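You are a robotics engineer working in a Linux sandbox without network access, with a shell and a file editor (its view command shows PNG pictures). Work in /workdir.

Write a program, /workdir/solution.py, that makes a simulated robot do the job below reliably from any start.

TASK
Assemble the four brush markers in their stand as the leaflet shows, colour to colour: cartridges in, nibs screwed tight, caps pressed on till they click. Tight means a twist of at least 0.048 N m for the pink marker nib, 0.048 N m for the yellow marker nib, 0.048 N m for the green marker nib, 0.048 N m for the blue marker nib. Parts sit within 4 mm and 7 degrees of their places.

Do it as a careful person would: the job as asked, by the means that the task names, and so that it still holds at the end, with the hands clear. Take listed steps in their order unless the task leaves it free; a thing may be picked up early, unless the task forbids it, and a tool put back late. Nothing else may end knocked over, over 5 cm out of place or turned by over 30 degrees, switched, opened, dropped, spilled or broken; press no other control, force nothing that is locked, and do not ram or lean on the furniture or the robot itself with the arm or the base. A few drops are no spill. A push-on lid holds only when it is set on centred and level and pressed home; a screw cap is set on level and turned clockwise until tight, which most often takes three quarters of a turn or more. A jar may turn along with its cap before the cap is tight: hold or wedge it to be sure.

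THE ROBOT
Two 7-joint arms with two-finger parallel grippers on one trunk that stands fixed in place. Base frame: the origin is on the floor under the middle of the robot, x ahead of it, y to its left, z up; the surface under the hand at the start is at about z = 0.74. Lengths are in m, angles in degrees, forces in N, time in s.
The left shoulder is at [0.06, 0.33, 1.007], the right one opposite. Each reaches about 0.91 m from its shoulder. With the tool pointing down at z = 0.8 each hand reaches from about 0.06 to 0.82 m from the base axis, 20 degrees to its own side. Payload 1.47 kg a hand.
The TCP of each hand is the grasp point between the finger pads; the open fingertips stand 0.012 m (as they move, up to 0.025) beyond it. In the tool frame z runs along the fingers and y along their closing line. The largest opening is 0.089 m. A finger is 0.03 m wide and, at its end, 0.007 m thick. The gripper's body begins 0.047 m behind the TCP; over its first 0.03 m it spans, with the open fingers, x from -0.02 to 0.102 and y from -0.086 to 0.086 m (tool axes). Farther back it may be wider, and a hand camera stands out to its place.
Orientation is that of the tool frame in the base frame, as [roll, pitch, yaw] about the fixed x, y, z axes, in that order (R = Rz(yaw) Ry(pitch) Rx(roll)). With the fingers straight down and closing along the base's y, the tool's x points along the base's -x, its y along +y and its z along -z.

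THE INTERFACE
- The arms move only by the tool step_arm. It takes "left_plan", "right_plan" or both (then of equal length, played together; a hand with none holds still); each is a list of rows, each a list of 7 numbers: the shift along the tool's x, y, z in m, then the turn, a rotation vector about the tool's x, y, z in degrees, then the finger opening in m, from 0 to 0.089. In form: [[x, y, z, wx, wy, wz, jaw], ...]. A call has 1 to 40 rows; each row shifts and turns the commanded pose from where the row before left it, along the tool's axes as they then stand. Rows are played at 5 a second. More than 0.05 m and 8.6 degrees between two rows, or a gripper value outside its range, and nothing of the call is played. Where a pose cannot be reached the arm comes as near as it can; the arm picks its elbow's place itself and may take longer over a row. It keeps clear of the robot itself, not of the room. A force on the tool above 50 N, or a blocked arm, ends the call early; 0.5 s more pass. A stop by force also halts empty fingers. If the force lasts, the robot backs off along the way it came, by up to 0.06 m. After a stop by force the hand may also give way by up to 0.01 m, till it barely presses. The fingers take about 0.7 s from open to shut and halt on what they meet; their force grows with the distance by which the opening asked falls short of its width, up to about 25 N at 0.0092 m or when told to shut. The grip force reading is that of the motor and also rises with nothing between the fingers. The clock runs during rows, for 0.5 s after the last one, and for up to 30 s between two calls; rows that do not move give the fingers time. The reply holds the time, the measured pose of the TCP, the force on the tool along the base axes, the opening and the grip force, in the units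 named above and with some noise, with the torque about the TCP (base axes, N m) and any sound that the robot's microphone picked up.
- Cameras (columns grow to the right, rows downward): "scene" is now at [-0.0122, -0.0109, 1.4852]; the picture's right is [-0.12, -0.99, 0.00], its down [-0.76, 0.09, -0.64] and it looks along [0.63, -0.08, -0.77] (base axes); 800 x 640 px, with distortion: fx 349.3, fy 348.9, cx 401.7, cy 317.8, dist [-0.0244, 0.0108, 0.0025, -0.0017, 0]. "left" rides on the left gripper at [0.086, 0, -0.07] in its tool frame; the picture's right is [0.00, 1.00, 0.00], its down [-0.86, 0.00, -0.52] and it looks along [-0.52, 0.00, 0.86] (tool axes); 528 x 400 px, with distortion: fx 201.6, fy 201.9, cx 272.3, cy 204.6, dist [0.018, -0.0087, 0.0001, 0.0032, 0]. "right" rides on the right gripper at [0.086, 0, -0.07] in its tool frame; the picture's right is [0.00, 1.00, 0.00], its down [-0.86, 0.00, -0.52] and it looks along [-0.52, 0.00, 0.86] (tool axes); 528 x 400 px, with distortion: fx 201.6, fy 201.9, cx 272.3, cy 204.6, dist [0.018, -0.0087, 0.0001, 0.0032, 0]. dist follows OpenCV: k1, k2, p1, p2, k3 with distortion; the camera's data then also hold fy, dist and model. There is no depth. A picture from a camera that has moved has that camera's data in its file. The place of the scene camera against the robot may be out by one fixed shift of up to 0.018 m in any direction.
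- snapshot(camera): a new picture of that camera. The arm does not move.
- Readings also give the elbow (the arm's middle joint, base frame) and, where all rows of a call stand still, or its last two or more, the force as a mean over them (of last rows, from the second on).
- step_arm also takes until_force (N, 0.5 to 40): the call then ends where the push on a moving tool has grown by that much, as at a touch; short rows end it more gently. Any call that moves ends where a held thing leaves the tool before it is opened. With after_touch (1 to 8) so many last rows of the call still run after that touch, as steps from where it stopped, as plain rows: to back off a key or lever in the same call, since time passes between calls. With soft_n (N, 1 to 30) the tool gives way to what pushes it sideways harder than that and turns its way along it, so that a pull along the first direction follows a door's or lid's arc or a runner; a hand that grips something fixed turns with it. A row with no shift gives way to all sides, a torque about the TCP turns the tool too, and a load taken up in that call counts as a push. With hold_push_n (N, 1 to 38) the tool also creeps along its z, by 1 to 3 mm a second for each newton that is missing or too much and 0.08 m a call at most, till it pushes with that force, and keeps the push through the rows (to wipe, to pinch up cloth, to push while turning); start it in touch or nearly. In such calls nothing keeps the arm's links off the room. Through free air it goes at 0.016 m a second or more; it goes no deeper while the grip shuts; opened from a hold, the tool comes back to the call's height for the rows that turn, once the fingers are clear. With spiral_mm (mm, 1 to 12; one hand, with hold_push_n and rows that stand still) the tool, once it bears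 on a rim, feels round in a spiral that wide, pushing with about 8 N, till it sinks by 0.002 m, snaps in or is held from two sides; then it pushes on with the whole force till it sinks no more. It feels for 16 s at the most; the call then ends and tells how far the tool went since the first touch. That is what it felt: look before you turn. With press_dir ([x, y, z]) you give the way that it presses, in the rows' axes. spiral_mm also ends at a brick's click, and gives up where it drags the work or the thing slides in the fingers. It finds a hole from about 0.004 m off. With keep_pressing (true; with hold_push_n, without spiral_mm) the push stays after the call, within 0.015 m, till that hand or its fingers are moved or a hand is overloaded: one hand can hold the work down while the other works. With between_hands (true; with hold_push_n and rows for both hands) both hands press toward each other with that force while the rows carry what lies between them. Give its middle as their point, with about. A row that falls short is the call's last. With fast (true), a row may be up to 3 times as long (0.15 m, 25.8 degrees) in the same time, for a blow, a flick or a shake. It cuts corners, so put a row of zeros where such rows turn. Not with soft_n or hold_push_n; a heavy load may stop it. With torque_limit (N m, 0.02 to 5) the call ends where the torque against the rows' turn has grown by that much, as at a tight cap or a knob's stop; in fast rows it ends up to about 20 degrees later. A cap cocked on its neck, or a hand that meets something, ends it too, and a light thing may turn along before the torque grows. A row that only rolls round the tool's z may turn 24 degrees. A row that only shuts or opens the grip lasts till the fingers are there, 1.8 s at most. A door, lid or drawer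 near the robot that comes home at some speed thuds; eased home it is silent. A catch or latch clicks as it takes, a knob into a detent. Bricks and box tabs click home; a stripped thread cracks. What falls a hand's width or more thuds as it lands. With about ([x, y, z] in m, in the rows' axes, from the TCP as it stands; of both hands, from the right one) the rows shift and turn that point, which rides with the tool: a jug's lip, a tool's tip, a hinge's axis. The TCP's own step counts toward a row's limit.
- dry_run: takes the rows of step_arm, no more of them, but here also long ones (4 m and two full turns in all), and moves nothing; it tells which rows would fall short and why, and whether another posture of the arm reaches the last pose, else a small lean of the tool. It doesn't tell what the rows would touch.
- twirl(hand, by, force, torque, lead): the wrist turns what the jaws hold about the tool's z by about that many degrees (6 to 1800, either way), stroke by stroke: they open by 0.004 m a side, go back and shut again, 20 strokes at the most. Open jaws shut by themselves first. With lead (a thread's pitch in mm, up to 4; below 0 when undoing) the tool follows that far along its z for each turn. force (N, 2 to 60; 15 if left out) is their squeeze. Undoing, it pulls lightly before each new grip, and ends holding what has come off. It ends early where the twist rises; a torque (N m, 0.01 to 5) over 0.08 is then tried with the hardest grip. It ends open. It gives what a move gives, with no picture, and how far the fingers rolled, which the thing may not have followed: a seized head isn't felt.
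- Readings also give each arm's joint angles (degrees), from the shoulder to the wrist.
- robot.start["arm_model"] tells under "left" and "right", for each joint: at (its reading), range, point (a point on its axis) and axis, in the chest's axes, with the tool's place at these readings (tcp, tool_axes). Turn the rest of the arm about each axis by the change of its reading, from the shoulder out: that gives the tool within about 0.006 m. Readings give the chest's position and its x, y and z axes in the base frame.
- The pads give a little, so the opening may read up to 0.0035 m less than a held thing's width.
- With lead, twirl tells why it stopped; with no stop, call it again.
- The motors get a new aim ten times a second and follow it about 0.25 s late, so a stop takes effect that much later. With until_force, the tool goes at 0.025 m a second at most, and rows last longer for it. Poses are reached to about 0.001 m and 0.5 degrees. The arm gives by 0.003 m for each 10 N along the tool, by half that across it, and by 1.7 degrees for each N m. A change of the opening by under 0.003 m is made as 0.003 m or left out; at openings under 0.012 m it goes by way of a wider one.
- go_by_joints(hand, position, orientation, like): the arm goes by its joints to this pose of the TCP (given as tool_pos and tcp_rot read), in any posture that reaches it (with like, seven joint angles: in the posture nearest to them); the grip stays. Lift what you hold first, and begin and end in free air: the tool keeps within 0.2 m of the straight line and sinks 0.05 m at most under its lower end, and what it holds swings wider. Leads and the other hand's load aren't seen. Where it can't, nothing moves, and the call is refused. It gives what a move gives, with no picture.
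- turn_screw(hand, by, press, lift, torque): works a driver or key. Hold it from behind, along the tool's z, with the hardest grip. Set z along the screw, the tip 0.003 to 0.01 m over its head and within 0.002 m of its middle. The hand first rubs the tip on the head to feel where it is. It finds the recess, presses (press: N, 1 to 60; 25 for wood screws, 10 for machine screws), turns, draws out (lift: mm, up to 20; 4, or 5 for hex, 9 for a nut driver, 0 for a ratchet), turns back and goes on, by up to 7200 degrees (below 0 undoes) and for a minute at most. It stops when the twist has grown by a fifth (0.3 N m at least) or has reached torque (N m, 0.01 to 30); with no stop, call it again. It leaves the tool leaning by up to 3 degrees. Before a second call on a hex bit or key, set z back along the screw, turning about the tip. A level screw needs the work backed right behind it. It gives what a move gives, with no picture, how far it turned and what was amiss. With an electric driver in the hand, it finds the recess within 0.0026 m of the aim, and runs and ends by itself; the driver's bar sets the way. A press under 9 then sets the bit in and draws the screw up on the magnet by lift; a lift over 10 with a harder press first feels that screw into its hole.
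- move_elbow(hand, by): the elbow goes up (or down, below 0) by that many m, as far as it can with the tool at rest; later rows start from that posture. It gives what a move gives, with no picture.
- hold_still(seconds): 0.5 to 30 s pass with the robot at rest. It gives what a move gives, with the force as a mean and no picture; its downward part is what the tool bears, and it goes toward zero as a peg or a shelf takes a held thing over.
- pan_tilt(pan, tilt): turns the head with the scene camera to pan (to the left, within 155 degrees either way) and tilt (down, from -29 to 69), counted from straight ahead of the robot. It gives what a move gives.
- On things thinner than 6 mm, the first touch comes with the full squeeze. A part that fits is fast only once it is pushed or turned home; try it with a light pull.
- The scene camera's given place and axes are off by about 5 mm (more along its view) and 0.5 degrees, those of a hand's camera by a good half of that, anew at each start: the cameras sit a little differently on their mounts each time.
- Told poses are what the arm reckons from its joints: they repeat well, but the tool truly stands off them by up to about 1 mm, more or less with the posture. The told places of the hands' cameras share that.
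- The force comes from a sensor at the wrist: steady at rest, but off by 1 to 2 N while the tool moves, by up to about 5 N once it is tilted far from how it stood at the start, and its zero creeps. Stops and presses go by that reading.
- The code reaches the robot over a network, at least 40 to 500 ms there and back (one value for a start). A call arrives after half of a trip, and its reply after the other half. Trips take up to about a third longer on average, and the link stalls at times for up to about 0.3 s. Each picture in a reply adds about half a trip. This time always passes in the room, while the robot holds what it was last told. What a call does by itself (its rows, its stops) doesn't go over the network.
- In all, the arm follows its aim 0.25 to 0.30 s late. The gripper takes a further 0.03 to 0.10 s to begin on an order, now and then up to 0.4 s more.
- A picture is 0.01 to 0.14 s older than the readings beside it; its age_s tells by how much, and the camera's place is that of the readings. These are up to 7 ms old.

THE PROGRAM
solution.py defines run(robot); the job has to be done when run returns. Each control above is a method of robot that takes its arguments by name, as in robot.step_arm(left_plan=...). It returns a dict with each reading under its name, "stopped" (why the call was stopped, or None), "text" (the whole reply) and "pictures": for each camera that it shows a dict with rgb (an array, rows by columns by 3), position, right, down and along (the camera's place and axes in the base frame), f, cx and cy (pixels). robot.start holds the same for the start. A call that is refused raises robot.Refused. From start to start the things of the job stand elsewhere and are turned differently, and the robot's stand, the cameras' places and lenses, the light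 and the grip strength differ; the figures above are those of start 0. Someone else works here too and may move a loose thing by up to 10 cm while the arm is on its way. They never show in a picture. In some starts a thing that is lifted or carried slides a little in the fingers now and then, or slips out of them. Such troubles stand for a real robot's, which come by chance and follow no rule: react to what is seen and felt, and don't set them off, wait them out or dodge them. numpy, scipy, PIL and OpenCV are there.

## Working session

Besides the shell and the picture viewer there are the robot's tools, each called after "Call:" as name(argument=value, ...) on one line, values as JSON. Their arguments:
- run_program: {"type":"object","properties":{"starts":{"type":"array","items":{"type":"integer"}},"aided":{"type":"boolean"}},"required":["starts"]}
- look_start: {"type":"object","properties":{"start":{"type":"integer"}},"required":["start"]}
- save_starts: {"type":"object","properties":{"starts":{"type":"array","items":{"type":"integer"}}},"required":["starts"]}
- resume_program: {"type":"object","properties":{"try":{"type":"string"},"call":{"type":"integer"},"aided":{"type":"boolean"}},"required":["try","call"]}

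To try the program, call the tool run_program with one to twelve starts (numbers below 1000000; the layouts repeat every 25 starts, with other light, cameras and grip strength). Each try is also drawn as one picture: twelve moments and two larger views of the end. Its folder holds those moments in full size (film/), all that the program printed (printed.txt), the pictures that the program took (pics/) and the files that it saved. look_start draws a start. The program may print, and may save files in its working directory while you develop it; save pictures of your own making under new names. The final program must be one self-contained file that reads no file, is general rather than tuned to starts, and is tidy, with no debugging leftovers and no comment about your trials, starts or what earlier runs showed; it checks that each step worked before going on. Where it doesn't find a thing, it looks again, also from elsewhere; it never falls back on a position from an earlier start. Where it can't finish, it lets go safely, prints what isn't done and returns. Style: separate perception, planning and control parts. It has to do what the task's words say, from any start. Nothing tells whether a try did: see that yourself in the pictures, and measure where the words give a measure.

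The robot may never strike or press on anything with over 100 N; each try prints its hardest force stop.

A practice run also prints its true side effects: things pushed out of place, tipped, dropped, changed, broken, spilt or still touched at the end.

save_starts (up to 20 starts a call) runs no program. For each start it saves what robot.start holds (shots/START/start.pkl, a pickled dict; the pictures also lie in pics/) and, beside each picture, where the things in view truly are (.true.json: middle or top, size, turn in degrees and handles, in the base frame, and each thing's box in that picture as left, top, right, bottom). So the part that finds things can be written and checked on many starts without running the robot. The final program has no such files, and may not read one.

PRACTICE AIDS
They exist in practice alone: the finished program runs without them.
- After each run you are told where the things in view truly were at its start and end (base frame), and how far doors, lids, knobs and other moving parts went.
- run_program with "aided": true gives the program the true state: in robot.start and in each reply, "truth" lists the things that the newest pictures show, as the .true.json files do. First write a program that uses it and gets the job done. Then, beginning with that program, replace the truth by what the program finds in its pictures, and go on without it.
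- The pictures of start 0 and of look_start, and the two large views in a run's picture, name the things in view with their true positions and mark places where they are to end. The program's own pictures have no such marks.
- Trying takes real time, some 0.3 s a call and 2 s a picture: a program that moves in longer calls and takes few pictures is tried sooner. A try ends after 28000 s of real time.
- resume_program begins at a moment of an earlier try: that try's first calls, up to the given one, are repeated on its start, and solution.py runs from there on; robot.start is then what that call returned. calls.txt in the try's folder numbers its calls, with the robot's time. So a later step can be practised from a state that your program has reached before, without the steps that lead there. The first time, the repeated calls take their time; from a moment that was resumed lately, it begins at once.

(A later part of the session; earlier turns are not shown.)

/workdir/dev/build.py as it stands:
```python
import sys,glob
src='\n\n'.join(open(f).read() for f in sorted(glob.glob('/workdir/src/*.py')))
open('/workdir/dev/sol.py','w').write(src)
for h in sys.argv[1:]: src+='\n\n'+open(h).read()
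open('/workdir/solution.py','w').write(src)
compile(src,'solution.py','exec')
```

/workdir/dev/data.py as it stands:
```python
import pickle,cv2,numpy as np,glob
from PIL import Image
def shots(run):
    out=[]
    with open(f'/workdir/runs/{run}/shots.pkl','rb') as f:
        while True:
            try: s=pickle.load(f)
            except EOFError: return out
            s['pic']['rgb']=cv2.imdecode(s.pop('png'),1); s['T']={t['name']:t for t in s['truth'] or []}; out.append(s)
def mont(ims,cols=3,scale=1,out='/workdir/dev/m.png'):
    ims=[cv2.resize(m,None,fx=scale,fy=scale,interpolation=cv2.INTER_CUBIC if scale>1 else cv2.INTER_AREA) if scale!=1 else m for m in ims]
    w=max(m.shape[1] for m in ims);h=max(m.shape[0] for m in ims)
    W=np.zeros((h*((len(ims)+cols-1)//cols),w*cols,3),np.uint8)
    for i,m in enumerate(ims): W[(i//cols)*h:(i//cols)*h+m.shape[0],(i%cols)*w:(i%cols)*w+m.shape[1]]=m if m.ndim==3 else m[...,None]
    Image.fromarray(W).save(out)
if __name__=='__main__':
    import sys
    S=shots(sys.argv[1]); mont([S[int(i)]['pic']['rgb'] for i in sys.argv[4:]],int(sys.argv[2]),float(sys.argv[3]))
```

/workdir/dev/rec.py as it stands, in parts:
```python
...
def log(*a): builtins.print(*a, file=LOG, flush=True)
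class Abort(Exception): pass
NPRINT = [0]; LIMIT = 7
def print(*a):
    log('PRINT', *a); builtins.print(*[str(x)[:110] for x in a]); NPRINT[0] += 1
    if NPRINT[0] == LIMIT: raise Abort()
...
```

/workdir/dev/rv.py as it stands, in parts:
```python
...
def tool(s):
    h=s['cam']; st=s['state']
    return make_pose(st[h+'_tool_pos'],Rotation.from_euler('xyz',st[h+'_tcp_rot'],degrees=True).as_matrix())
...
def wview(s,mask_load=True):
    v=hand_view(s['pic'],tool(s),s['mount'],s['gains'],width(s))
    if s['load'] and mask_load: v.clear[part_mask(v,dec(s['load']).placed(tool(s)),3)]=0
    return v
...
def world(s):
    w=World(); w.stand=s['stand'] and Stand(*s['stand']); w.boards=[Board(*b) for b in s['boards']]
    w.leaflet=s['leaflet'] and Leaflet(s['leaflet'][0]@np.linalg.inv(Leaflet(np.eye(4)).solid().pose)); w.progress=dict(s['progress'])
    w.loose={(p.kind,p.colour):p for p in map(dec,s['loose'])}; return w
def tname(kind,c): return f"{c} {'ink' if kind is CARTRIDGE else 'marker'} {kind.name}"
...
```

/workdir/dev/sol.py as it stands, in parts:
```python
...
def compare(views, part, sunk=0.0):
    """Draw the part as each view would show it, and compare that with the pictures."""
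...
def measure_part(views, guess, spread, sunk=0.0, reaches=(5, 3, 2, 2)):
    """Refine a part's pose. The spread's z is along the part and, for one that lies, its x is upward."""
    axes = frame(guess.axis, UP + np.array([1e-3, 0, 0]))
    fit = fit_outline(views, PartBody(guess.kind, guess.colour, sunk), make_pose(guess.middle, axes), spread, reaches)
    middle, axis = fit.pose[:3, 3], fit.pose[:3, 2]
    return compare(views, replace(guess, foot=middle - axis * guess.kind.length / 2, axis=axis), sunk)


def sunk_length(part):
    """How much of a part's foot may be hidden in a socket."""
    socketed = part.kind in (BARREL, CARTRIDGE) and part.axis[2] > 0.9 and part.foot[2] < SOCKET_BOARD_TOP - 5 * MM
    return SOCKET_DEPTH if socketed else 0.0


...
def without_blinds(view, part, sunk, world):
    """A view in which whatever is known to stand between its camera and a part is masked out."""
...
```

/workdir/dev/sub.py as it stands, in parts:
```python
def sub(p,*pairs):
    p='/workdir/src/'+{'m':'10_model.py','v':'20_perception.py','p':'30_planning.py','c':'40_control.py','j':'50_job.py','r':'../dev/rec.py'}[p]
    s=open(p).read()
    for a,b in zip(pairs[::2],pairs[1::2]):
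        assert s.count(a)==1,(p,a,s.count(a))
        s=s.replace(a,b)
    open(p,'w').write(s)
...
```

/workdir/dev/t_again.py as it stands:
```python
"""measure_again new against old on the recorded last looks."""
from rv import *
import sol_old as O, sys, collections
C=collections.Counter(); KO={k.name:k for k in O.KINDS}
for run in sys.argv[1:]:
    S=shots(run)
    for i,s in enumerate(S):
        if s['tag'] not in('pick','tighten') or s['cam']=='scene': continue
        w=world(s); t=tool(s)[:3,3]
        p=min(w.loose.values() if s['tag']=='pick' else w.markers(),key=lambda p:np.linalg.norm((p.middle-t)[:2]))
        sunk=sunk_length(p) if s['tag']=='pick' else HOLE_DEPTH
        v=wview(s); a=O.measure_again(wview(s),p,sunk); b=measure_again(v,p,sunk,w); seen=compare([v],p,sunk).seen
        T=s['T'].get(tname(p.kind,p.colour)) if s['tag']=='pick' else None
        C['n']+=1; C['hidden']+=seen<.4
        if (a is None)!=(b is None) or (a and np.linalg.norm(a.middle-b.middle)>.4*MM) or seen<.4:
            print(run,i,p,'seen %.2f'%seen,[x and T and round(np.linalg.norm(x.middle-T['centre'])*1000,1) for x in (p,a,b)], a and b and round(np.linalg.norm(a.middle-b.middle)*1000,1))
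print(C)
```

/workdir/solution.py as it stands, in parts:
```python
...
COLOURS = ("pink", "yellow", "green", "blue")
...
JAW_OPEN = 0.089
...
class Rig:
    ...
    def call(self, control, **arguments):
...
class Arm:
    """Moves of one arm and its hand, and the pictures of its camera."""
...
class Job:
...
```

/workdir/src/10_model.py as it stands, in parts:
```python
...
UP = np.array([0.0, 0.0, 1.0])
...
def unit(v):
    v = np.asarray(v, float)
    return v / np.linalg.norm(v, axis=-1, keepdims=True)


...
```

```bash
cd /workdir/dev; cp -r ../src src_038; python3 build.py >/dev/null; cat rv.py | head -60; cat > t_again2.py <<'E'
"""prior against refit in the last looks"""
from rv import *
import sys
rows=[]
for run in sys.argv[1:]:
    try: S=shots(run)
    except Exception as e: continue
    for i,s in enumerate(S):
        if s['tag']!='pick' or s['cam']=='scene': continue
        w=world(s); t=tool(s)[:3,3]
        if not w.loose: continue
        p=min(w.loose.values(),key=lambda p:np.linalg.norm((p.middle-t)[:2]))
        sunk=sunk_length(p)
        v=without_blinds(wview(s),p,sunk,w)
        c0=compare([v],p,sunk)
        spread = [0.1, 4, 4, 4, 0.2, 1] if p.is_lying else [4, 4, 0.1, 0.1, 0.1, 1]
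        c1=measure_part([v], p, spread, sunk, (8, 5, 3, 2, 2))
        T=s['T'].get(tname(p.kind,p.colour))
        d=c1.part.middle-p.middle
        e=[T and round(np.linalg.norm((x.middle-T['centre'])[:2])*1000,1) for x in (p,c1.part)]
        rows.append((run,i,str(p),p.is_lying,round(c0.seen,2),round(d@p.axis*1000,1),round(np.linalg.norm(d-p.axis*(d@p.axis))*1000,1),round(c0.gain),round(c1.gain),round(c0.quality,2),round(c1.quality,2),e))
import pickle; pickle.dump(rows,open('/tmp/again.pkl','wb'))
print(len(rows))
for r in rows:
    if abs(r[5])>1.6 or r[6]>2.2 or r[8]<.93*r[7]: print(r)
E
time python3 t_again2.py $(cd ../runs; for d in 02[3-9]* 03*; do [ -f $d/shots.pkl ] && echo $d; done)
```

```text
"""Replay helpers for recorded runs."""
import sys; sys.path.insert(0,'/workdir/dev')
from data import *
from sol import *
np.set_printoptions(precision=2, suppress=True, linewidth=200)
K={k.name:k for k in KINDS}
def dec(e): return e and Part(K[e[0]],e[1],e[2],e[3])
def tool(s):
    h=s['cam']; st=s['state']
    return make_pose(st[h+'_tool_pos'],Rotation.from_euler('xyz',st[h+'_tcp_rot'],degrees=True).as_matrix())
def width(s): return s['state'][s['cam']+'_width']
def wview(s,mask_load=True):
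    v=hand_view(s['pic'],tool(s),s['mount'],s['gains'],width(s))
    if s['load'] and mask_load: v.clear[part_mask(v,dec(s['load']).placed(tool(s)),3)]=0
    return v
def tview(s): return View(s['pic'],s['mount'],s['gains'])
def world(s):
    w=World(); w.stand=s['stand'] and Stand(*s['stand']); w.boards=[Board(*b) for b in s['boards']]
    w.leaflet=s['leaflet'] and Leaflet(s['leaflet'][0]@np.linalg.inv(Leaflet(np.eye(4)).solid().pose)); w.progress=dict(s['progress'])
    w.loose={(p.kind,p.colour):p for p in map(dec,s['loose'])}; return w
def tname(kind,c): return f"{c} {'ink' if kind is CARTRIDGE else 'marker'} {kind.name}"
def crop(v,parts,c,R=45,K=5,cols=((255,255,255),(255,0,0),(0,255,255))):
    u=v.project(np.array(c)); x0,y0=int(u[0]-R),int(u[1]-R)
    M=np.float32([[K,0,-K*x0+(K-1)/2],[0,K,-K*y0+(K-1)/2]])
    im=cv2.warpAffine(np.clip(v.rgb,0,255).astype(np.uint8),M,(2*R*K,2*R*K),flags=cv2.INTER_CUBIC)
    for p,col in zip(parts,list(cols)*9):
        for w in v.project(outline(v,[c for c,_,_ in slices_of(p)],3)[0]): cv2.circle(im,tuple((M@[*w,1]).round().astype(int)),1,col,-1)
    return im
1012
('023_start29', 104, 'blue cap', np.True_, np.float64(1.0), np.float64(-2.2), np.float64(0.3), 1207, 1282, np.float64(0.97), np.float64(1.0), [None, None])
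('023_start30', 95, 'pink cap', np.True_, np.float64(1.0), np.float64(-2.0), np.float64(0.5), 1312, 1423, np.float64(0.98), np.float64(1.0), [np.float64(0.6), np.float64(2.6)])
('023_start32', 87, 'pink cap', np.True_, np.float64(1.0), np.float64(-1.8), np.float64(0.1), 1392, 1433, np.float64(0.99), np.float64(1.0), [np.float64(0.3), np.float64(2.1)])
('023_start34', 29, 'pink cartridge', np.False_, np.float64(1.0), np.float64(-0.0), np.float64(2.3), 236, 217, np.float64(0.88), np.float64(0.88), [np.float64(0.5), np.float64(2.0)])
('023_start34', 34, 'yellow cartridge', np.False_, np.float64(1.0), np.float64(-0.0), np.float64(1.4), 91, 84, np.float64(0.8), np.float64(0.78), [np.float64(0.7), np.float64(0.7)])
('023_start35', 106, 'blue cap', np.True_, np.float64(1.0), np.float64(-2.2), np.float64(0.2), 1296, 1251, np.float64(0.99), np.float64(0.98), [None, None])
('023_start36', 53, 'pink nib', np.True_, np.float64(1.0), np.float64(0.0), np.float64(0.0), -1459, -1459, np.float64(0.0), np.float64(0.0), [np.float64(69.4), np.float64(69.4)])
('023_start36', 110, 'blue cap', np.True_, np.float64(1.0), np.float64(-1.7), np.float64(0.6), 1238, 1294, np.float64(0.99), np.float64(1.0), [None, None])
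('023_start42', 48, 'blue cartridge', np.False_, np.float64(1.0), np.float64(-0.0), np.float64(1.5), 242, 213, np.float64(0.93), np.float64(0.9), [np.float64(0.7), np.float64(1.5)])
('023_start42', 78, 'blue nib', np.True_, np.float64(1.0), np.float64(-2.0), np.float64(0.1), 1169, 1180, np.float64(0.99), np.float64(0.99), [np.float64(0.5), np.float64(1.5)])
('023_start45', 7, 'pink barrel', np.False_, np.float64(1.0), np.float64(-0.0), np.float64(2.8), 658, 637, np.float64(0.86), np.float64(0.89), [np.float64(1.0), np.float64(2.7)])
('023_start45', 46, 'pink cartridge', np.False_, np.float64(1.0), np.float64(-0.0), np.float64(1.8), 305, 283, np.float64(0.9), np.float64(0.88), [np.float64(0.3), np.float64(1.7)])
('023_start45', 56, 'green cartridge', np.False_, np.float64(1.0), np.float64(-0.0), np.float64(0.9), 151, 138, np.float64(0.77), np.float64(0.74), [np.float64(0.5), np.float64(1.2)])
('023_start46', 102, 'green cap', np.True_, np.float64(1.0), np.float64(6.2), np.float64(0.1), 1317, 1056, np.float64(1.0), np.float64(0.84), [np.float64(0.4), np.float64(5.8)])
('024_start100', 29, 'pink cartridge', np.False_, np.float64(1.0), np.float64(-0.0), np.float64(1.6), 299, 278, np.float64(0.92), np.float64(0.93), [np.float64(0.2), np.float64(1.4)])
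('024_start100', 99, 'green cap', np.True_, np.float64(1.0), np.float64(0.0), np.float64(0.0), -1118, -1118, np.float64(0.0), np.float64(0.0), [np.float64(72.3), np.float64(72.3)])
('024_start100', 106, 'blue cap', np.True_, np.float64(1.0), np.float64(-3.2), np.float64(0.5), 1162, 1277, np.float64(0.95), np.float64(1.0), [np.float64(1.1), np.float64(4.1)])
('024_start102', 29, 'pink cartridge', np.False_, np.float64(1.0), np.float64(-0.0), np.float64(2.3), 353, 370, np.float64(0.94), np.float64(0.98), [np.float64(0.9), np.float64(1.5)])
('024_start102', 89, 'pink cap', np.True_, np.float64(1.0), np.float64(0.0), np.float64(0.0), -1143, -1143, np.float64(0.0), np.float64(0.0), [np.float64(55.3), np.float64(55.3)])
('024_start102', 105, 'blue cap', np.True_, np.float64(1.0), np.float64(-2.7), np.float64(0.0), 1339, 1331, np.float64(0.98), np.float64(0.99), [np.float64(0.5), np.float64(2.3)])
('024_start102', 110, 'pink cap', np.True_, np.float64(1.0), np.float64(-2.2), np.float64(0.2), 1329, 1431, np.float64(0.98), np.float64(1.0), [np.float64(0.6), np.float64(2.8)])
('024_start106', 29, 'pink cartridge', np.False_, np.float64(1.0), np.float64(-0.0), np.float64(2.3), 307, 300, np.float64(0.9), np.float64(0.93), [np.float64(0.5), np.float64(1.9)])
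('024_start111', 22, 'blue barrel', np.False_, np.float64(1.0), np.float64(-0.0), np.float64(2.7), 699, 699, np.float64(0.94), np.float64(0.97), [np.float64(0.6), np.float64(2.2)])
('024_start111', 44, 'blue cartridge', np.False_, np.float64(1.0), np.float64(-0.0), np.float64(2.2), 263, 215, np.float64(0.95), np.float64(0.84), [np.float64(0.2), np.float64(2.3)])
('024_start111', 91, 'pink cap', np.True_, np.float64(1.0), np.float64(-1.9), np.float64(0.3), 1372, 1459, np.float64(0.99), np.float64(1.0), [np.float64(0.4), np.float64(2.4)])
('024_start111', 106, 'blue cap', np.True_, np.float64(1.0), np.float64(-2.1), np.float64(0.5), 1368, 1393, np.float64(0.99), np.float64(0.99), [None, None])
('024_start113', 39, 'green cartridge', np.False_, np.float64(1.0), np.float64(-0.0), np.float64(1.4), 175, 162, np.float64(0.78), np.float64(0.77), [np.float64(1.0), np.float64(1.6)])
('024_start116', 87, 'pink cap', np.True_, np.float64(1.0), np.float64(-1.7), np.float64(0.1), 1235, 1264, np.float64(1.0), np.float64(1.0), [np.float64(0.7), np.float64(2.4)])
('024_start118', 29, 'pink cartridge', np.False_, np.float64(1.0), np.float64(-0.0), np.float64(2.5), 298, 301, np.float64(0.87), np.float64(0.92), [np.float64(0.7), np.float64(2.0)])
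('024_start118', 39, 'green cartridge', np.False_, np.float64(1.0), np.float64(-0.0), np.float64(1.4), 255, 236, np.float64(0.88), np.float64(0.88), [np.float64(0.3), np.float64(1.6)])
('024_start118', 63, 'green nib', np.True_, np.float64(1.0), np.float64(-0.6), np.float64(3.8), -1142, -966, np.float64(-0.01), np.float64(0.03), [np.float64(38.5), np.float64(37.2)])
('024_start119', 105, 'green cap', np.True_, np.float64(1.0), np.float64(6.7), np.float64(0.1), 1221, 957, np.float64(0.98), np.float64(0.81), [np.float64(1.8), np.float64(5.1)])
('024_start119', 110, 'blue cap', np.True_, np.float64(1.0), np.float64(-2.6), np.float64(0.0), 1422, 1443, np.float64(0.95), np.float64(0.98), [None, None])
('024_start120', 39, 'green cartridge', np.False_, np.float64(1.0), np.float64(-0.0), np.float64(0.9), 143, 128, np.float64(0.76), np.float64(0.76), [np.float64(0.2), np.float64(0.8)])
('024_start120', 100, 'yellow cap', np.True_, np.float64(1.0), np.float64(-1.8), np.float64(0.3), 1115, 1202, np.float64(0.95), np.float64(0.99), [np.float64(0.9), np.float64(1.3)])
('024_start122', 91, 'pink cap', np.True_, np.float64(1.0), np.float64(0.0), np.float64(0.0), -1950, -1950, np.float64(0.0), np.float64(0.0), [np.float64(71.4), np.float64(71.4)])
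('025_start201', 41, 'green cartridge', np.False_, np.float64(1.0), np.float64(-0.0), np.float64(0.9), 120, 108, np.float64(0.84), np.float64(0.79), [None, None])
('025_start201', 46, 'blue cartridge', np.False_, np.float64(1.0), np.float64(-0.0), np.float64(0.4), 298, 277, np.float64(0.99), np.float64(0.96), [None, None])
('025_start202', 44, 'blue cartridge', np.False_, np.float64(1.0), np.float64(-0.0), np.float64(1.6), 430, 389, np.float64(0.99), np.float64(0.95), [None, None])
('025_start203', 89, 'pink cap', np.True_, np.float64(1.0), np.float64(-2.8), np.float64(0.2), 1210, 1339, np.float64(0.95), np.float64(0.98), [None, None])
('025_start203', 104, 'blue cap', np.True_, np.float64(1.0), np.float64(-3.2), np.float64(1.5), 1134, 1378, np.float64(0.87), np.float64(1.0), [None, None])
('025_start204', 56, 'yellow nib', np.True_, np.float64(1.0), np.float64(-1.8), np.float64(4.1), -467, -94, np.float64(0.03), np.float64(0.13), [None, None])
('025_start207', 87, 'pink cap', np.True_, np.float64(1.0), np.float64(-1.8), np.float64(0.3), 1213, 1258, np.float64(0.99), np.float64(1.0), [None, None])
('025_start207', 92, 'yellow cap', np.True_, np.float64(1.0), np.float64(-1.9), np.float64(0.5), 1096, 1190, np.float64(0.96), np.float64(1.0), [None, None])
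('025_start207', 97, 'green cap', np.True_, np.float64(1.0), np.float64(-2.2), np.float64(0.1), 945, 1005, np.float64(0.96), np.float64(0.99), [None, None])
('025_start208', 98, 'green cap', np.True_, np.float64(1.0), np.float64(-1.8), np.float64(0.2), 1057, 1093, np.float64(0.97), np.float64(0.99), [None, None])
('025_start209', 44, 'blue cartridge', np.False_, np.float64(1.0), np.float64(-0.0), np.float64(2.6), 261, 238, np.float64(0.88), np.float64(0.88), [None, None])
('025_start212', 96, 'yellow cap', np.True_, np.float64(1.0), np.float64(-2.0), np.float64(0.5), 1043, 1160, np.float64(0.93), np.float64(1.0), [None, None])
('025_start212', 106, 'blue cap', np.True_, np.float64(1.0), np.float64(-2.1), np.float64(0.6), 1343, 1499, np.float64(0.97), np.float64(1.0), [None, None])
('025_start214', 7, 'pink barrel', np.False_, np.float64(1.0), np.float64(0.0), np.float64(1.1), 676, 590, np.float64(0.87), np.float64(0.81), [None, None])
('025_start214', 44, 'blue cartridge', np.False_, np.float64(1.0), np.float64(-0.0), np.float64(2.4), 298, 282, np.float64(0.89), np.float64(0.9), [None, None])
('025_start216', 108, 'blue cap', np.True_, np.float64(1.0), np.float64(-1.7), np.float64(0.9), 1109, 1113, np.float64(0.99), np.float64(0.99), [None, None])
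('026_start300', 77, 'green cartridge', np.False_, np.float64(1.0), np.float64(-0.0), np.float64(2.1), 125, 111, np.float64(0.75), np.float64(0.75), [np.float64(1.1), np.float64(1.8)])
('026_start300', 163, 'blue cap', np.True_, np.float64(1.0), np.float64(-1.8), np.float64(0.0), 1159, 1191, np.float64(0.98), np.float64(1.0), [np.float64(1.4), np.float64(3.1)])
('026_start300', 168, 'yellow cap', np.True_, np.float64(1.0), np.float64(0.0), np.float64(0.0), -1033, -1033, np.float64(0.0), np.float64(0.0), [np.float64(85.5), np.float64(85.5)])
('026_start303', 56, 'yellow cartridge', np.True_, np.float64(1.0), np.float64(-2.1), np.float64(0.0), 515, 501, np.float64(0.96), np.float64(0.94), [np.float64(0.5), np.float64(1.8)])
('026_start305', 128, 'pink cap', np.True_, np.float64(1.0), np.float64(-2.0), np.float64(0.0), 1306, 1377, np.float64(0.98), np.float64(1.0), [np.float64(0.9), np.float64(2.8)])
('026_start306', 134, 'green cap', np.True_, np.float64(1.0), np.float64(-1.7), np.float64(0.1), 1308, 1360, np.float64(0.94), np.float64(0.98), [np.float64(0.3), np.float64(1.8)])
('026_start308', 65, 'yellow nib', np.True_, np.float64(1.0), np.float64(-1.9), np.float64(0.0), 1151, 1221, np.float64(0.98), np.float64(0.98), [np.float64(1.3), np.float64(1.7)])
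('026_start308', 103, 'pink cap', np.True_, np.float64(1.0), np.float64(-2.6), np.float64(0.6), 1251, 1414, np.float64(0.96), np.float64(1.0), [np.float64(0.7), np.float64(1.9)])
('026_start308', 114, 'green cap', np.True_, np.float64(1.0), np.float64(-2.2), np.float64(0.1), 1128, 1202, np.float64(0.96), np.float64(1.0), [np.float64(1.7), np.float64(3.0)])
('026_start316', 191, 'pink nib', np.True_, np.float64(0.95), np.float64(-2.8), np.float64(0.2), 1059, 1065, np.float64(0.93), np.float64(0.93), [np.float64(1.0), np.float64(1.9)])
('026_start316', 227, 'pink cap', np.True_, np.float64(1.0), np.float64(-2.5), np.float64(0.2), 1356, 1393, np.float64(0.98), np.float64(1.0), [np.float64(0.8), np.float64(3.2)])
('026_start319', 30, 'yellow barrel', np.True_, np.float64(1.0), np.float64(-6.0), np.float64(0.3), 356, 900, np.float64(0.52), np.float64(0.77), [np.float64(1.5), np.float64(5.0)])
('026_start319', 182, 'pink cap', np.True_, np.float64(1.0), np.float64(-1.8), np.float64(1.0), 1255, 1406, np.float64(0.95), np.float64(1.0), [np.float64(0.6), np.float64(2.4)])
('026_start319', 187, 'green cap', np.True_, np.float64(1.0), np.float64(6.6), np.float64(0.1), 1143, 905, np.float64(0.96), np.float64(0.81), [np.float64(1.8), np.float64(4.8)])
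('026_start319', 192, 'blue cap', np.True_, np.float64(1.0), np.float64(-2.9), np.float64(0.3), 1301, 1392, np.float64(0.95), np.float64(0.98), [None, None])
('028_start305', 20, 'green cap', np.True_, np.float64(1.0), np.float64(-2.6), np.float64(0.1), 1294, 1409, np.float64(0.94), np.float64(1.0), [np.float64(0.7), np.float64(1.9)])
('029_start305', 5, 'blue cap', np.True_, np.float64(0.99), np.float64(6.2), np.float64(0.3), 1168, 872, np.float64(0.98), np.float64(0.8), [np.float64(0.4), np.float64(6.3)])
('030_start317', 8, 'pink cartridge', np.True_, np.float64(1.0), np.float64(6.3), np.float64(0.2), 699, 410, np.float64(0.94), np.float64(0.72), [np.float64(1.4), np.float64(5.0)])
('032_start313', 62, 'blue cartridge', np.False_, np.float64(1.0), np.float64(-0.0), np.float64(2.5), 330, 312, np.float64(0.91), np.float64(0.91), [np.float64(0.7), np.float64(1.8)])
('032_start320', 42, 'yellow cartridge', np.False_, np.float64(1.0), np.float64(0.0), np.float64(2.1), 156, 98, np.float64(0.74), np.float64(0.63), [np.float64(0.4), np.float64(2.1)])
('032_start320', 53, 'green cartridge', np.False_, np.float64(1.0), np.float64(-0.0), np.float64(1.1), 26, 22, np.float64(0.63), np.float64(0.58), [np.float64(2.2), np.float64(1.7)])
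('032_start320', 82, 'blue nib', np.True_, np.float64(1.0), np.float64(0.0), np.float64(0.0), -1275, -1275, np.float64(0.0), np.float64(0.0), [np.float64(99.9), np.float64(99.9)])
('032_start320', 127, 'yellow cap', np.True_, np.float64(1.0), np.float64(-2.7), np.float64(0.5), 1028, 1156, np.float64(0.93), np.float64(0.99), [np.float64(1.0), np.float64(2.5)])
('032_start320', 140, 'yellow cap', np.True_, np.float64(1.0), np.float64(3.0), np.float64(3.6), 1071, 1573, np.float64(0.49), np.float64(0.98), [np.float64(3.4), np.float64(1.4)])
('032_start320', 153, 'green cap', np.True_, np.float64(1.0), np.float64(-2.1), np.float64(0.1), 919, 978, np.float64(0.95), np.float64(0.97), [np.float64(1.2), np.float64(3.3)])
('032_start321', 38, 'pink cartridge', np.False_, np.float64(1.0), np.float64(-0.0), np.float64(2.5), 274, 277, np.float64(0.88), np.float64(0.92), [np.float64(0.7), np.float64(1.9)])
('032_start321', 59, 'blue cartridge', np.False_, np.float64(1.0), np.float64(-0.0), np.float64(2.0), 331, 280, np.float64(0.98), np.float64(0.92), [np.float64(0.4), np.float64(1.7)])
('032_start321', 141, 'green cap', np.True_, np.float64(1.0), np.float64(6.4), np.float64(0.1), 1243, 986, np.float64(0.98), np.float64(0.82), [np.float64(0.8), np.float64(5.9)])
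('032_start322', 46, 'green cartridge', np.False_, np.float64(1.0), np.float64(-0.0), np.float64(2.4), 159, 144, np.float64(0.77), np.float64(0.79), [np.float64(0.8), np.float64(1.6)])
('032_start323', 56, 'green cartridge', np.True_, np.float64(1.0), np.float64(5.7), np.float64(0.3), 674, 352, np.float64(0.96), np.float64(0.71), [np.float64(1.2), np.float64(5.6)])
('032_start323', 69, 'green cartridge', np.True_, np.float64(1.0), np.float64(-1.9), np.float64(0.4), 495, 526, np.float64(0.89), np.float64(0.89), [np.float64(0.1), np.float64(2.0)])
('032_start323', 85, 'yellow nib', np.True_, np.float64(1.0), np.float64(0.0), np.float64(0.0), -1169, -1169, np.float64(0.0), np.float64(0.0), [np.float64(70.4), np.float64(70.4)])
('032_start323', 150, 'blue cap', np.True_, np.float64(1.0), np.float64(-1.8), np.float64(0.3), 1255, 1297, np.float64(0.99), np.float64(1.0), [np.float64(0.9), np.float64(2.0)])
('032_start324', 69, 'pink nib', np.True_, np.float64(1.0), np.float64(-6.2), np.float64(2.4), 973, 1322, np.float64(0.5), np.float64(0.73), [np.float64(3.7), np.float64(4.0)])
('032_start324', 120, 'pink cap', np.True_, np.float64(1.0), np.float64(-2.0), np.float64(0.7), 1213, 1299, np.float64(0.97), np.float64(1.0), [np.float64(0.8), np.float64(1.4)])
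('032_start327', 98, 'pink cap', np.True_, np.float64(1.0), np.float64(-2.9), np.float64(0.5), 1075, 1231, np.float64(0.96), np.float64(1.0), [np.float64(0.2), np.float64(2.8)])
('032_start327', 119, 'blue cap', np.True_, np.float64(1.0), np.float64(-2.1), np.float64(0.5), 1108, 1146, np.float64(0.97), np.float64(0.98), [np.float64(0.9), np.float64(3.0)])
('032_start329', 102, 'pink cap', np.True_, np.float64(1.0), np.float64(0.0), np.float64(0.0), -1153, -1153, np.float64(0.0), np.float64(0.0), [np.float64(60.4), np.float64(60.4)])
('032_start332', 72, 'green cartridge', np.True_, np.float64(1.0), np.float64(-5.5), np.float64(0.1), 594, 261, np.float64(0.92), np.float64(0.65), [np.float64(0.3), np.float64(5.8)])
('032_start332', 75, 'green cartridge', np.True_, np.float64(1.0), np.float64(0.0), np.float64(0.0), -633, -633, np.float64(0.0), np.float64(0.0), [np.float64(75.5), np.float64(75.5)])
('032_start332', 81, 'green cartridge', np.True_, np.float64(1.0), np.float64(4.7), np.float64(0.1), 632, 352, np.float64(0.94), np.float64(0.71), [np.float64(0.9), np.float64(5.6)])
('032_start332', 89, 'green cartridge', np.True_, np.float64(1.0), np.float64(-2.5), np.float64(0.6), 488, 558, np.float64(0.9), np.float64(0.96), [np.float64(0.9), np.float64(1.9)])
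('032_start332', 96, 'pink nib', np.True_, np.float64(1.0), np.float64(-1.7), np.float64(0.6), 1171, 1222, np.float64(0.99), np.float64(0.98), [np.float64(0.7), np.float64(1.5)])
('032_start332', 147, 'pink cap', np.True_, np.float64(1.0), np.float64(-1.9), np.float64(0.1), 1237, 1325, np.float64(0.99), np.float64(1.0), [np.float64(0.8), np.float64(2.5)])
('032_start332', 170, 'green cap', np.True_, np.float64(1.0), np.float64(-3.1), np.float64(0.7), 927, 1051, np.float64(0.91), np.float64(0.98), [np.float64(0.5), np.float64(3.5)])
('032_start334', 19, 'yellow barrel', np.True_, np.float64(1.0), np.float64(-0.3), np.float64(3.4), -210, -44, np.float64(0.11), np.float64(0.18), [np.float64(2.3), np.float64(2.7)])
('032_start334', 47, 'yellow barrel', np.True_, np.float64(1.0), np.float64(0.1), np.float64(3.7), -69, -30, np.float64(0.12), np.float64(0.14), [np.float64(2.3), np.float64(3.7)])
('032_start334', 53, 'yellow barrel', np.True_, np.float64(1.0), np.float64(-0.9), np.float64(2.3), -46, 212, np.float64(0.16), np.float64(0.27), [np.float64(2.5), np.float64(1.8)])
('032_start334', 69, 'blue cartridge', np.False_, np.float64(1.0), np.float64(-0.0), np.float64(0.9), 256, 237, np.float64(0.98), np.float64(0.96), [np.float64(0.7), np.float64(1.1)])
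('032_start334', 82, 'pink nib', np.True_, np.float64(1.0), np.float64(2.2), np.float64(1.0), 1423, 1605, np.float64(0.58), np.float64(0.77), [np.float64(1.5), np.float64(3.4)])
('032_start334', 131, 'green cap', np.True_, np.float64(1.0), np.float64(5.9), np.float64(0.6), 1336, 1038, np.float64(0.96), np.float64(0.8), [np.float64(0.9), np.float64(5.2)])
('032_start335', 40, 'yellow cartridge', np.True_, np.float64(1.0), np.float64(-3.3), np.float64(1.0), 166, 397, np.float64(0.5), np.float64(0.65), [np.float64(2.9), np.float64(6.3)])
('032_start335', 110, 'pink cap', np.True_, np.float64(1.0), np.float64(-1.7), np.float64(1.0), 1194, 1285, np.float64(0.98), np.float64(1.0), [np.float64(0.7), np.float64(1.9)])
('032_start335', 125, 'blue cap', np.True_, np.float64(1.0), np.float64(-3.2), np.float64(0.2), 1180, 1302, np.float64(0.95), np.float64(0.99), [np.float64(0.9), np.float64(3.7)])
('037_start403', 21, 'yellow cartridge', np.True_, np.float64(1.0), np.float64(6.0), np.float64(0.5), 291, 647, np.float64(0.6), np.float64(0.94), [np.float64(7.8), np.float64(1.8)])
('038_start407', 12, 'green cartridge', np.True_, np.float64(0.59), np.float64(6.9), np.float64(0.5), 445, 395, np.float64(0.97), np.float64(0.97), [np.float64(1.5), np.float64(8.3)])
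real	0m49.978s
user	0m47.261s
sys	0m2.449s
```

```bash
cd /workdir/dev; cat > t_again3.py <<'E'
from rv import *
import sys, collections
G=collections.defaultdict(list)
for run in sys.argv[1:]:
    S=shots(run)
    for i,s in enumerate(S):
        if s['tag']!='pick' or s['cam']=='scene' or not s.get('truth'): continue
        w=world(s); tl=tool(s); t=tl[:3,3]
        if not w.loose: continue
        p=min(w.loose.values(),key=lambda p:np.linalg.norm((p.middle-t)[:2]))
        sunk=sunk_length(p)
        v=without_blinds(wview(s),p,sunk,w)
        c0=compare([v],p,sunk)
        T=s['T'].get(tname(p.kind,p.colour))
        if not T or c0.quality<.6: continue
        spread = [0.1, 4, 4, 4, 0.2, 1] if p.is_lying else [4, 4, 0.1, 0.1, 0.1, 1]
        c1=measure_part([v], p, spread, sunk, (8, 5, 3, 2, 2))
        c2=measure_part([v], p, [0.1, 4, .1, 4, 0.2, 1], sunk, (8, 5, 3, 2, 2)) if p.is_lying else c1
        if p.is_lying: a=unit(p.axis*[1,1,0])
        else: a=unit(np.cross(tl[:3,1],UP)); a=a*np.sign(a@(p.middle-v.origin))
        b=np.cross(UP,a)
        G[p.kind.name,bool(p.is_lying)].append([[(x.middle-T['centre'])@d*1000 for d in (a,b)] for x in (p,c1.part,c2.part)])
for k,v in sorted(G.items()):
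    v=np.array(v); print(k,len(v))
    for j,n in enumerate(('prior','refit','across')): print('   ',n,'mean',v[:,j].mean(0),'rms',np.sqrt((v[:,j]**2).mean(0)),'p95',np.percentile(np.abs(v[:,j]),95,axis=0),'max',np.abs(v[:,j]).max(0))
E
time python3 t_again3.py $(cd ../runs; for d in 02[3-9]* 03*; do [ -f $d/shots.pkl ] && echo $d; done)
```

```text
('barrel', False) 193
    prior mean [ 0.08 -0.09] rms [0.65 0.64] p95 [1.31 1.22] max [2.67 1.99]
    refit mean [-0.43 -0.1 ] rms [0.74 0.54] p95 [1.42 1.08] max [2.35 1.73]
    across mean [-0.43 -0.1 ] rms [0.74 0.54] p95 [1.42 1.08] max [2.35 1.73]
('barrel', True) 6
    prior mean [0.31 0.19] rms [0.7  0.79] p95 [1.01 1.06] max [1.02 1.07]
    refit mean [-0.25  0.31] rms [0.45 0.6 ] p95 [0.7  1.02] max [0.74 1.19]
    across mean [0.3  0.35] rms [0.69 0.63] p95 [1.01 1.05] max [1.01 1.2 ]
('cap', False) 2
    prior mean [ 0.73 -0.57] rms [0.74 0.96] p95 [0.86 1.29] max [0.88 1.34]
    refit mean [-0.86  0.12] rms [0.92 0.13] p95 [1.16 0.17] max [1.19 0.17]
    across mean [-0.86  0.12] rms [0.92 0.13] p95 [1.16 0.17] max [1.19 0.17]
('cap', True) 169
    prior mean [-0.64  0.07] rms [0.86 0.51] p95 [1.57 0.89] max [2.22 1.67]
    refit mean [-1.32  0.09] rms [2.02 0.45] p95 [3.39 0.82] max [6.27 1.79]
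    across mean [-0.65  0.09] rms [0.87 0.46] p95 [1.59 0.88] max [2.24 1.83]
('cartridge', False) 188
    prior mean [0.04 0.02] rms [0.55 0.58] p95 [0.96 1.1 ] max [1.97 2.12]
    refit mean [-0.86 -0.01] rms [1.04 0.42] p95 [1.87 0.9 ] max [2.34 1.16]
    across mean [-0.86 -0.01] rms [1.04 0.42] p95 [1.87 0.9 ] max [2.34 1.16]
('cartridge', True) 18
    prior mean [-0.27  0.18] rms [2.02 0.69] p95 [2.41 1.22] max [7.83 1.37]
    refit mean [0.36 0.3 ] rms [3.41 0.7 ] p95 [6.2  1.27] max [8.26 1.92]
    across mean [-0.27  0.23] rms [2.01 0.63] p95 [2.41 1.24] max [7.83 1.41]
('nib', True) 202
    prior mean [ 0.16 -0.02] rms [0.58 0.5 ] p95 [1.21 1.07] max [1.51 1.68]
    refit mean [-0.24 -0.02] rms [0.72 0.43] p95 [1.43 0.76] max [2.35 1.27]
    across mean [ 0.15 -0.02] rms [0.58 0.43] p95 [1.19 0.76] max [1.53 1.27]
real	0m48.013s
user	0m46.884s
sys	0m1.057s
```

```bash
cd /workdir/dev; cat > /tmp/e.py <<'E'
import sys; sys.path.insert(0,'/workdir/dev')
from sub import sub
sub('v','''    A part that is mostly hidden, or partly hidden and seems not to have moved, is taken to be where it was.
    """
    view = without_blinds(view, part, sunk, world)
    if compare([view], part, sunk).seen < 0.4:
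        return part
    spread = [0.1, 4, 4, 4, 0.2, 1] if part.is_lying else [4, 4, 0.1, 0.1, 0.1, 1]
''','''    A part that is mostly hidden, or partly hidden and seems not to have moved, is taken to be where it was.
    One view tells little of where a lying part ends, so one that still fits it well is not shifted along itself.
    """
    view = without_blinds(view, part, sunk, world)
    unmoved = compare([view], part, sunk)
    if unmoved.seen < 0.4:
        return part
    spread = [0.1, 4, 0.1 if unmoved.quality > 0.85 else 4, 4, 0.2, 1] if part.is_lying else [4, 4, 0.1, 0.1, 0.1, 1]
''')
E
python3 /tmp/e.py; cat sub.py; python3 build.py; cp sol_old.py /tmp/sol_old_bak.py; cat src_038/*.py > sol_old.py; sed -i 's/a=O.measure_again(wview(s),p,sunk)/a=O.measure_again(wview(s),p,sunk,w)/' t_again.py; python3 t_again.py $(cd ../runs; for d in 03*; do [ -f $d/shots.pkl ] && echo $d; done) | awk '{print}' | sed 's/np.float64//g' | grep -E 'None\] None|None, |Counter|\[.*None' | head -30
```

```text
def sub(p,*pairs):
    p='/workdir/src/'+{'m':'10_model.py','v':'20_perception.py','p':'30_planning.py','c':'40_control.py','j':'50_job.py','r':'../dev/rec.py'}[p]
    s=open(p).read()
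    for a,b in zip(pairs[::2],pairs[1::2]):
        assert s.count(a)==1,(p,a,s.count(a))
        s=s.replace(a,b)
    open(p,'w').write(s)
def between(p,a,b,new):
    p='/workdir/src/'+{'m':'10_model.py','v':'20_perception.py','p':'30_planning.py','c':'40_control.py','j':'50_job.py','r':'../dev/rec.py'}[p]
    s=open(p).read(); assert s.count(a)==1,(a,s.count(a)); i=s.index(a); k=s.index(b,i+1) if b else len(s)
    open(p,'w').write(s[:i]+new+s[k:])
Counter({'n': 302, 'hidden': np.int64(0)})
```

```bash
cd /workdir; cat src/40_control.py
```

```text
# =============================================================================
# Control
# =============================================================================

TOUCH = 3.0                 # newtons that count as having met something
CLEAR_HEIGHT = 0.915        # a little above a finished marker in the stand
STRAY = 12                  # degrees by which a joint may be off its route
SIDE_STIFFNESS = 6700.0     # newtons per metre by which the arm gives across the tool


class Rig:
    """The robot with its latest readings."""

    def __init__(self, robot):
        self.robot, self.readings = robot, robot.start
        self.clicks = 0     # how many the microphone has picked up

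    def call(self, control, **arguments):
        try:
            self.readings = getattr(self.robot, control)(**arguments)
        except self.robot.Refused as refusal:
            raise Setback(f"{control} was refused: {refusal}") from refusal
        sounds = self.readings["text"].partition("heard")[2]
        self.clicks += "snap" in sounds or "click" in sounds
        return self.readings

    def picture(self, camera):
        return self.robot.snapshot(camera=camera)["pictures"][camera]


class Arm:
    """Moves of one arm and its hand, and the pictures of its camera."""

    def __init__(self, rig, hand):
        self.rig, self.hand = rig, hand
        self.chain = Chain(rig.robot.start, hand)
        self.jaw = JAW_OPEN
        self.sent = None    # the pose to which rows last sent the hand
        self.load = None    # the loose part in the fingers, in the tool frame
        self.parked = False
        self.refused = []   # postures to which the arm did not get
        self.mount = self.gains = None

    def reading(self, name):
        return np.array(self.rig.readings[f"{self.hand}_{name}"])

    @property
    def pose(self):
        axes = Rotation.from_euler("xyz", self.reading("tcp_rot"), degrees=True).as_matrix()
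        return make_pose(self.reading("tool_pos"), axes)

    @property
    def posture(self):
        return self.reading("joint angles")

    @property
    def width(self):
        return float(self.reading("width"))

    def twist(self, point):
        """The torque on the hand about the upright line through a point."""
        return (self.reading("ft_torque") + np.cross(self.pose[:3, 3] - point, self.reading("ft_force")))[2]

    # --- Moves

    def checked(self, reply, may_stop):
        """Whether a move was stopped. A lost load, or a stop that wasn't asked for, is a setback."""
        if self.load and self.width < self.load.width / 2:
            lost, self.load = self.load, None
            raise Setback(f"the {lost} slipped out of the fingers")
        if reply["stopped"] and not may_stop:
            raise Setback(f"the {self.hand} arm was stopped: {reply['stopped']}")
        return bool(reply["stopped"])

    def follow(self, poses, rest=0, chained=False, **options):
        """Go through poses, one a row, and rest for some rows; tells whether a limit in the options ended it.

        The way counts from where the hand is, which makes up for what the last move fell short by. A chained
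        way counts from where the hand was sent, so that it does not strain ever harder at something fixed.
        """
        steps = np.linalg.inv([self.sent if chained else self.pose, *poses][:-1]) @ poses if len(poses) else []
        rows = [[*step[:3, 3], *Rotation.from_matrix(step[:3, :3]).as_rotvec(degrees=True)] for step in steps]
        plan = [[float(x) for x in (*row, self.jaw)] for row in rows + [[0] * 6] * rest]
        for first in range(0, len(plan), 40):
            reply = self.rig.call("step_arm", **{f"{self.hand}_plan": plan[first:first + 40]}, **options)
            if self.checked(reply, "until_force" in options or "torque_limit" in options):
                self.sent = self.pose
                return True
        self.sent = poses[-1] if len(poses) else self.sent
        return False

    def move_to(self, pose, speed=0.15, **options):
        """Go straight to a pose; tells whether a limit in the options ended the move."""
        now = self.pose
        shift = pose[:3, 3] - now[:3, 3]
        rotation = Rotation.from_matrix(pose[:3, :3] @ now[:3, :3].T).as_rotvec(degrees=True)
        count = int(max(np.linalg.norm(shift) / (speed / 5), np.linalg.norm(rotation) / 7)) + 1
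        shares = np.arange(1, count + 1)[:, None] / count
        return self.follow(make_pose(now[:3, 3] + shares * shift, turn(shares * rotation) @ now[:3, :3]), **options)

    def rest(self):
        self.follow([], rest=2)

    def set_jaw(self, jaw):
        self.jaw = jaw
        self.follow([], rest=1)

    def rise_to(self, height, speed=0.12):
        pose = self.pose
        if pose[2, 3] < height:
            self.move_to(shifted(pose, UP * (height - pose[2, 3])), speed)

    def rise_clear(self, extra=0.0):
        """Go straight up until the hand and its load are above all that may stand on the table."""
        pose = self.pose
        lowest = transform(pose, hand_points(round(self.width, 3), False))[:, 2].min()
        if self.load:
            lowest = min(lowest, self.load.placed(pose).lowest)
        self.rise_to(pose[2, 3] + CLEAR_HEIGHT + extra - lowest)

    def sink(self, pose, stops=(), force=TOUCH):
        """Come down to a pose, halting at some heights above it to get back on line; tells whether it met something."""
        for height in (*stops, 0.0):
            goal, free = shifted(pose, UP * height), self.reading("ft_force")[2]
            if goal[2, 3] < self.pose[2, 3] + MM and self.move_to(goal, speed=0.025, until_force=force):
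                stopped_at = self.pose[2, 3]
                if (self.move_to(goal, speed=0.01, until_force=force) or self.pose[2, 3] > stopped_at
                        or self.reading("ft_force")[2] - free > force / 2):
                    return True
        if np.linalg.norm(self.pose[:3, 3] - pose[:3, 3]) > 4 * MM:
            raise Setback(f"the {self.hand} arm does not reach its aim")
        return False

    def settle(self, pose, stops):
        """Come down to a pose that is close to the ground, and back off from a touch; tells whether it got there."""
        touched = self.sink(pose, stops)
        arrived = self.pose[2, 3] - pose[2, 3] < 2 * MM
        if touched:
            self.rise_to(self.pose[2, 3] + MM)
        return arrived or not touched

    def go_along(self, route):
        """Go through postures, unless the robot strays from one on the way; tells whether it came to the end."""
        self.parked = False
        for posture in route[:-1]:
            self.go_by_joints(posture)
            if np.abs(self.posture - posture).max() > STRAY:
                return False
        self.go_by_joints(route[-1])
        return True

    def go_by_joints(self, goal, splits=2):
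        """One leg of a route, or two halves of it where the robot will not do it at once.

        Asked for a posture with the wrist under the tool, the robot swings into another one; such a leg goes by rows.
        """
        tools, points, _ = self.chain.forward(np.linspace(self.posture, goal, 11)[1:])
        if points[-1, 4, 2] < tools[-1, 2, 3] - 15 * MM:
            self.follow(tools, fast=True)
            return
        angles = Rotation.from_matrix(tools[-1, :3, :3]).as_euler("xyz", degrees=True)
        try:
            reply = self.rig.call("go_by_joints", hand=self.hand, position=tools[-1, :3, 3].tolist(),
                                  orientation=angles.tolist(), like=goal.tolist())
        except Setback:
            if not splits:
                raise
            self.go_by_joints((self.posture + goal) / 2, splits - 1)
            self.go_by_joints(goal, splits - 1)
        else:
            self.checked(reply, may_stop=False)

    # --- The fingers

    def grip(self, width):
        """Shut the fingers on something round, and give way to it if they came down off its middle."""
        self.rest()
        free = self.reading("ft_force")
        self.set_jaw(0.0)
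        for _ in range(3):
            self.rest()
            closing = self.pose[:3, 1]
            push = (self.reading("ft_force") - free) @ closing
            if abs(push) < 1.5:
                break
            self.move_to(shifted(self.pose, closing * np.clip(push / SIDE_STIFFNESS, -2 * MM, 2 * MM)))
        if abs(self.width - width) > 4 * MM:
            raise Setback(f"the fingers shut to {self.width / MM:.0f} mm on a part of {width / MM:.0f} mm")

    def let_go(self):
        self.load = None
        self.set_jaw(min(JAW_OPEN, self.width + RELEASE_GAP))

    # --- The camera

    def picture(self):
        """A picture taken at rest, with the pose of the tool."""
        self.rest()
        return self.rig.picture(self.hand), self.pose

    def view(self, picture, tool):
        """A picture's view of the room, without the hand and its load."""
        view = hand_view(picture, tool, self.mount, self.gains, self.width)
        if self.load:
            view.clear[part_mask(view, self.load.placed(tool), 3)] = 0
        return view

    def check_load(self, pictures):
        """Make sure that the load still lies in the fingers as it was taken."""
        slid = measure_slide([View(picture, self.mount, self.gains) for picture, _ in pictures], self.load)
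        if slid:
            self.load = slid
            raise Slide(f"the {slid} has slid in the fingers")
```

```bash
cd /workdir/dev; cat > inject2.py <<'E'
# ---- development: drops only ----
LIMIT = 40
def print(*a):
    log('PRINT', *a); NPRINT[0] += 1
    if a[0].startswith(('All four', 'Not done', 'While')): builtins.print(NPRINT[0], a[0][:100])
    if NPRINT[0] == LIMIT: raise Abort()
FAULT = {}; RNG = []
_init2 = Job.__init__
def _job2(self, robot):
    _init2(self, robot)
    rng = np.random.default_rng(int(robot.start['pictures']['scene']['rgb'].sum()) % 100003); RNG.append(rng)
    for step, n in ((SET_BARREL, 1), (SET_CARTRIDGE, 2), (SET_NIB, 1), (SET_CAP, 1)):
        for k in rng.choice(4, n, replace=False): FAULT[step, COLOURS[k]] = int(rng.integers(2, 9))
    log('FAULTS', [(s.name, c, f) for (s, c), f in FAULT.items()])
Job.__init__ = _job2
NOW = {}
_work = Job.work
def _work2(self, step, colour):
    NOW.clear(); NOW.update(n=FAULT.get((step, colour)), key=(step, colour))
    return _work(self, step, colour)
Job.work = _work2
_ck = Arm.checked
def _checked(self, reply, may_stop):
    if NOW.get('n') and self.load:
        NOW['n'] -= 1
        if not NOW['n']:
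            log('INJECT', NOW['key'][0].name, NOW['key'][1], 'drop'); FAULT.pop(NOW['key'], None)
            for jaw in (min(JAW_OPEN, self.width + 0.012), 0.0): reply = self.rig.call('step_arm', **{self.hand + '_plan': [[0] * 6 + [jaw]]})
    return _ck(self, reply, may_stop)
Arm.checked = _checked
E
python3 build.py rec.py inject2.py 2>&1 || true; cat build.py; tail -5 ../solution.py
```

```text
import sys,glob
src='\n\n'.join(open(f).read() for f in sorted(glob.glob('/workdir/src/*.py')))
open('/workdir/dev/sol.py','w').write(src)
for h in sys.argv[1:]: src+='\n\n'+open(h).read()
open('/workdir/solution.py','w').write(src)
compile(src,'solution.py','exec')
        if not NOW['n']:
            log('INJECT', NOW['key'][0].name, NOW['key'][1], 'drop'); FAULT.pop(NOW['key'], None)
            for jaw in (min(JAW_OPEN, self.width + 0.012), 0.0): reply = self.rig.call('step_arm', **{self.hand + '_plan': [[0] * 6 + [jaw]]})
    return _ck(self, reply, may_stop)
Arm.checked = _checked
```

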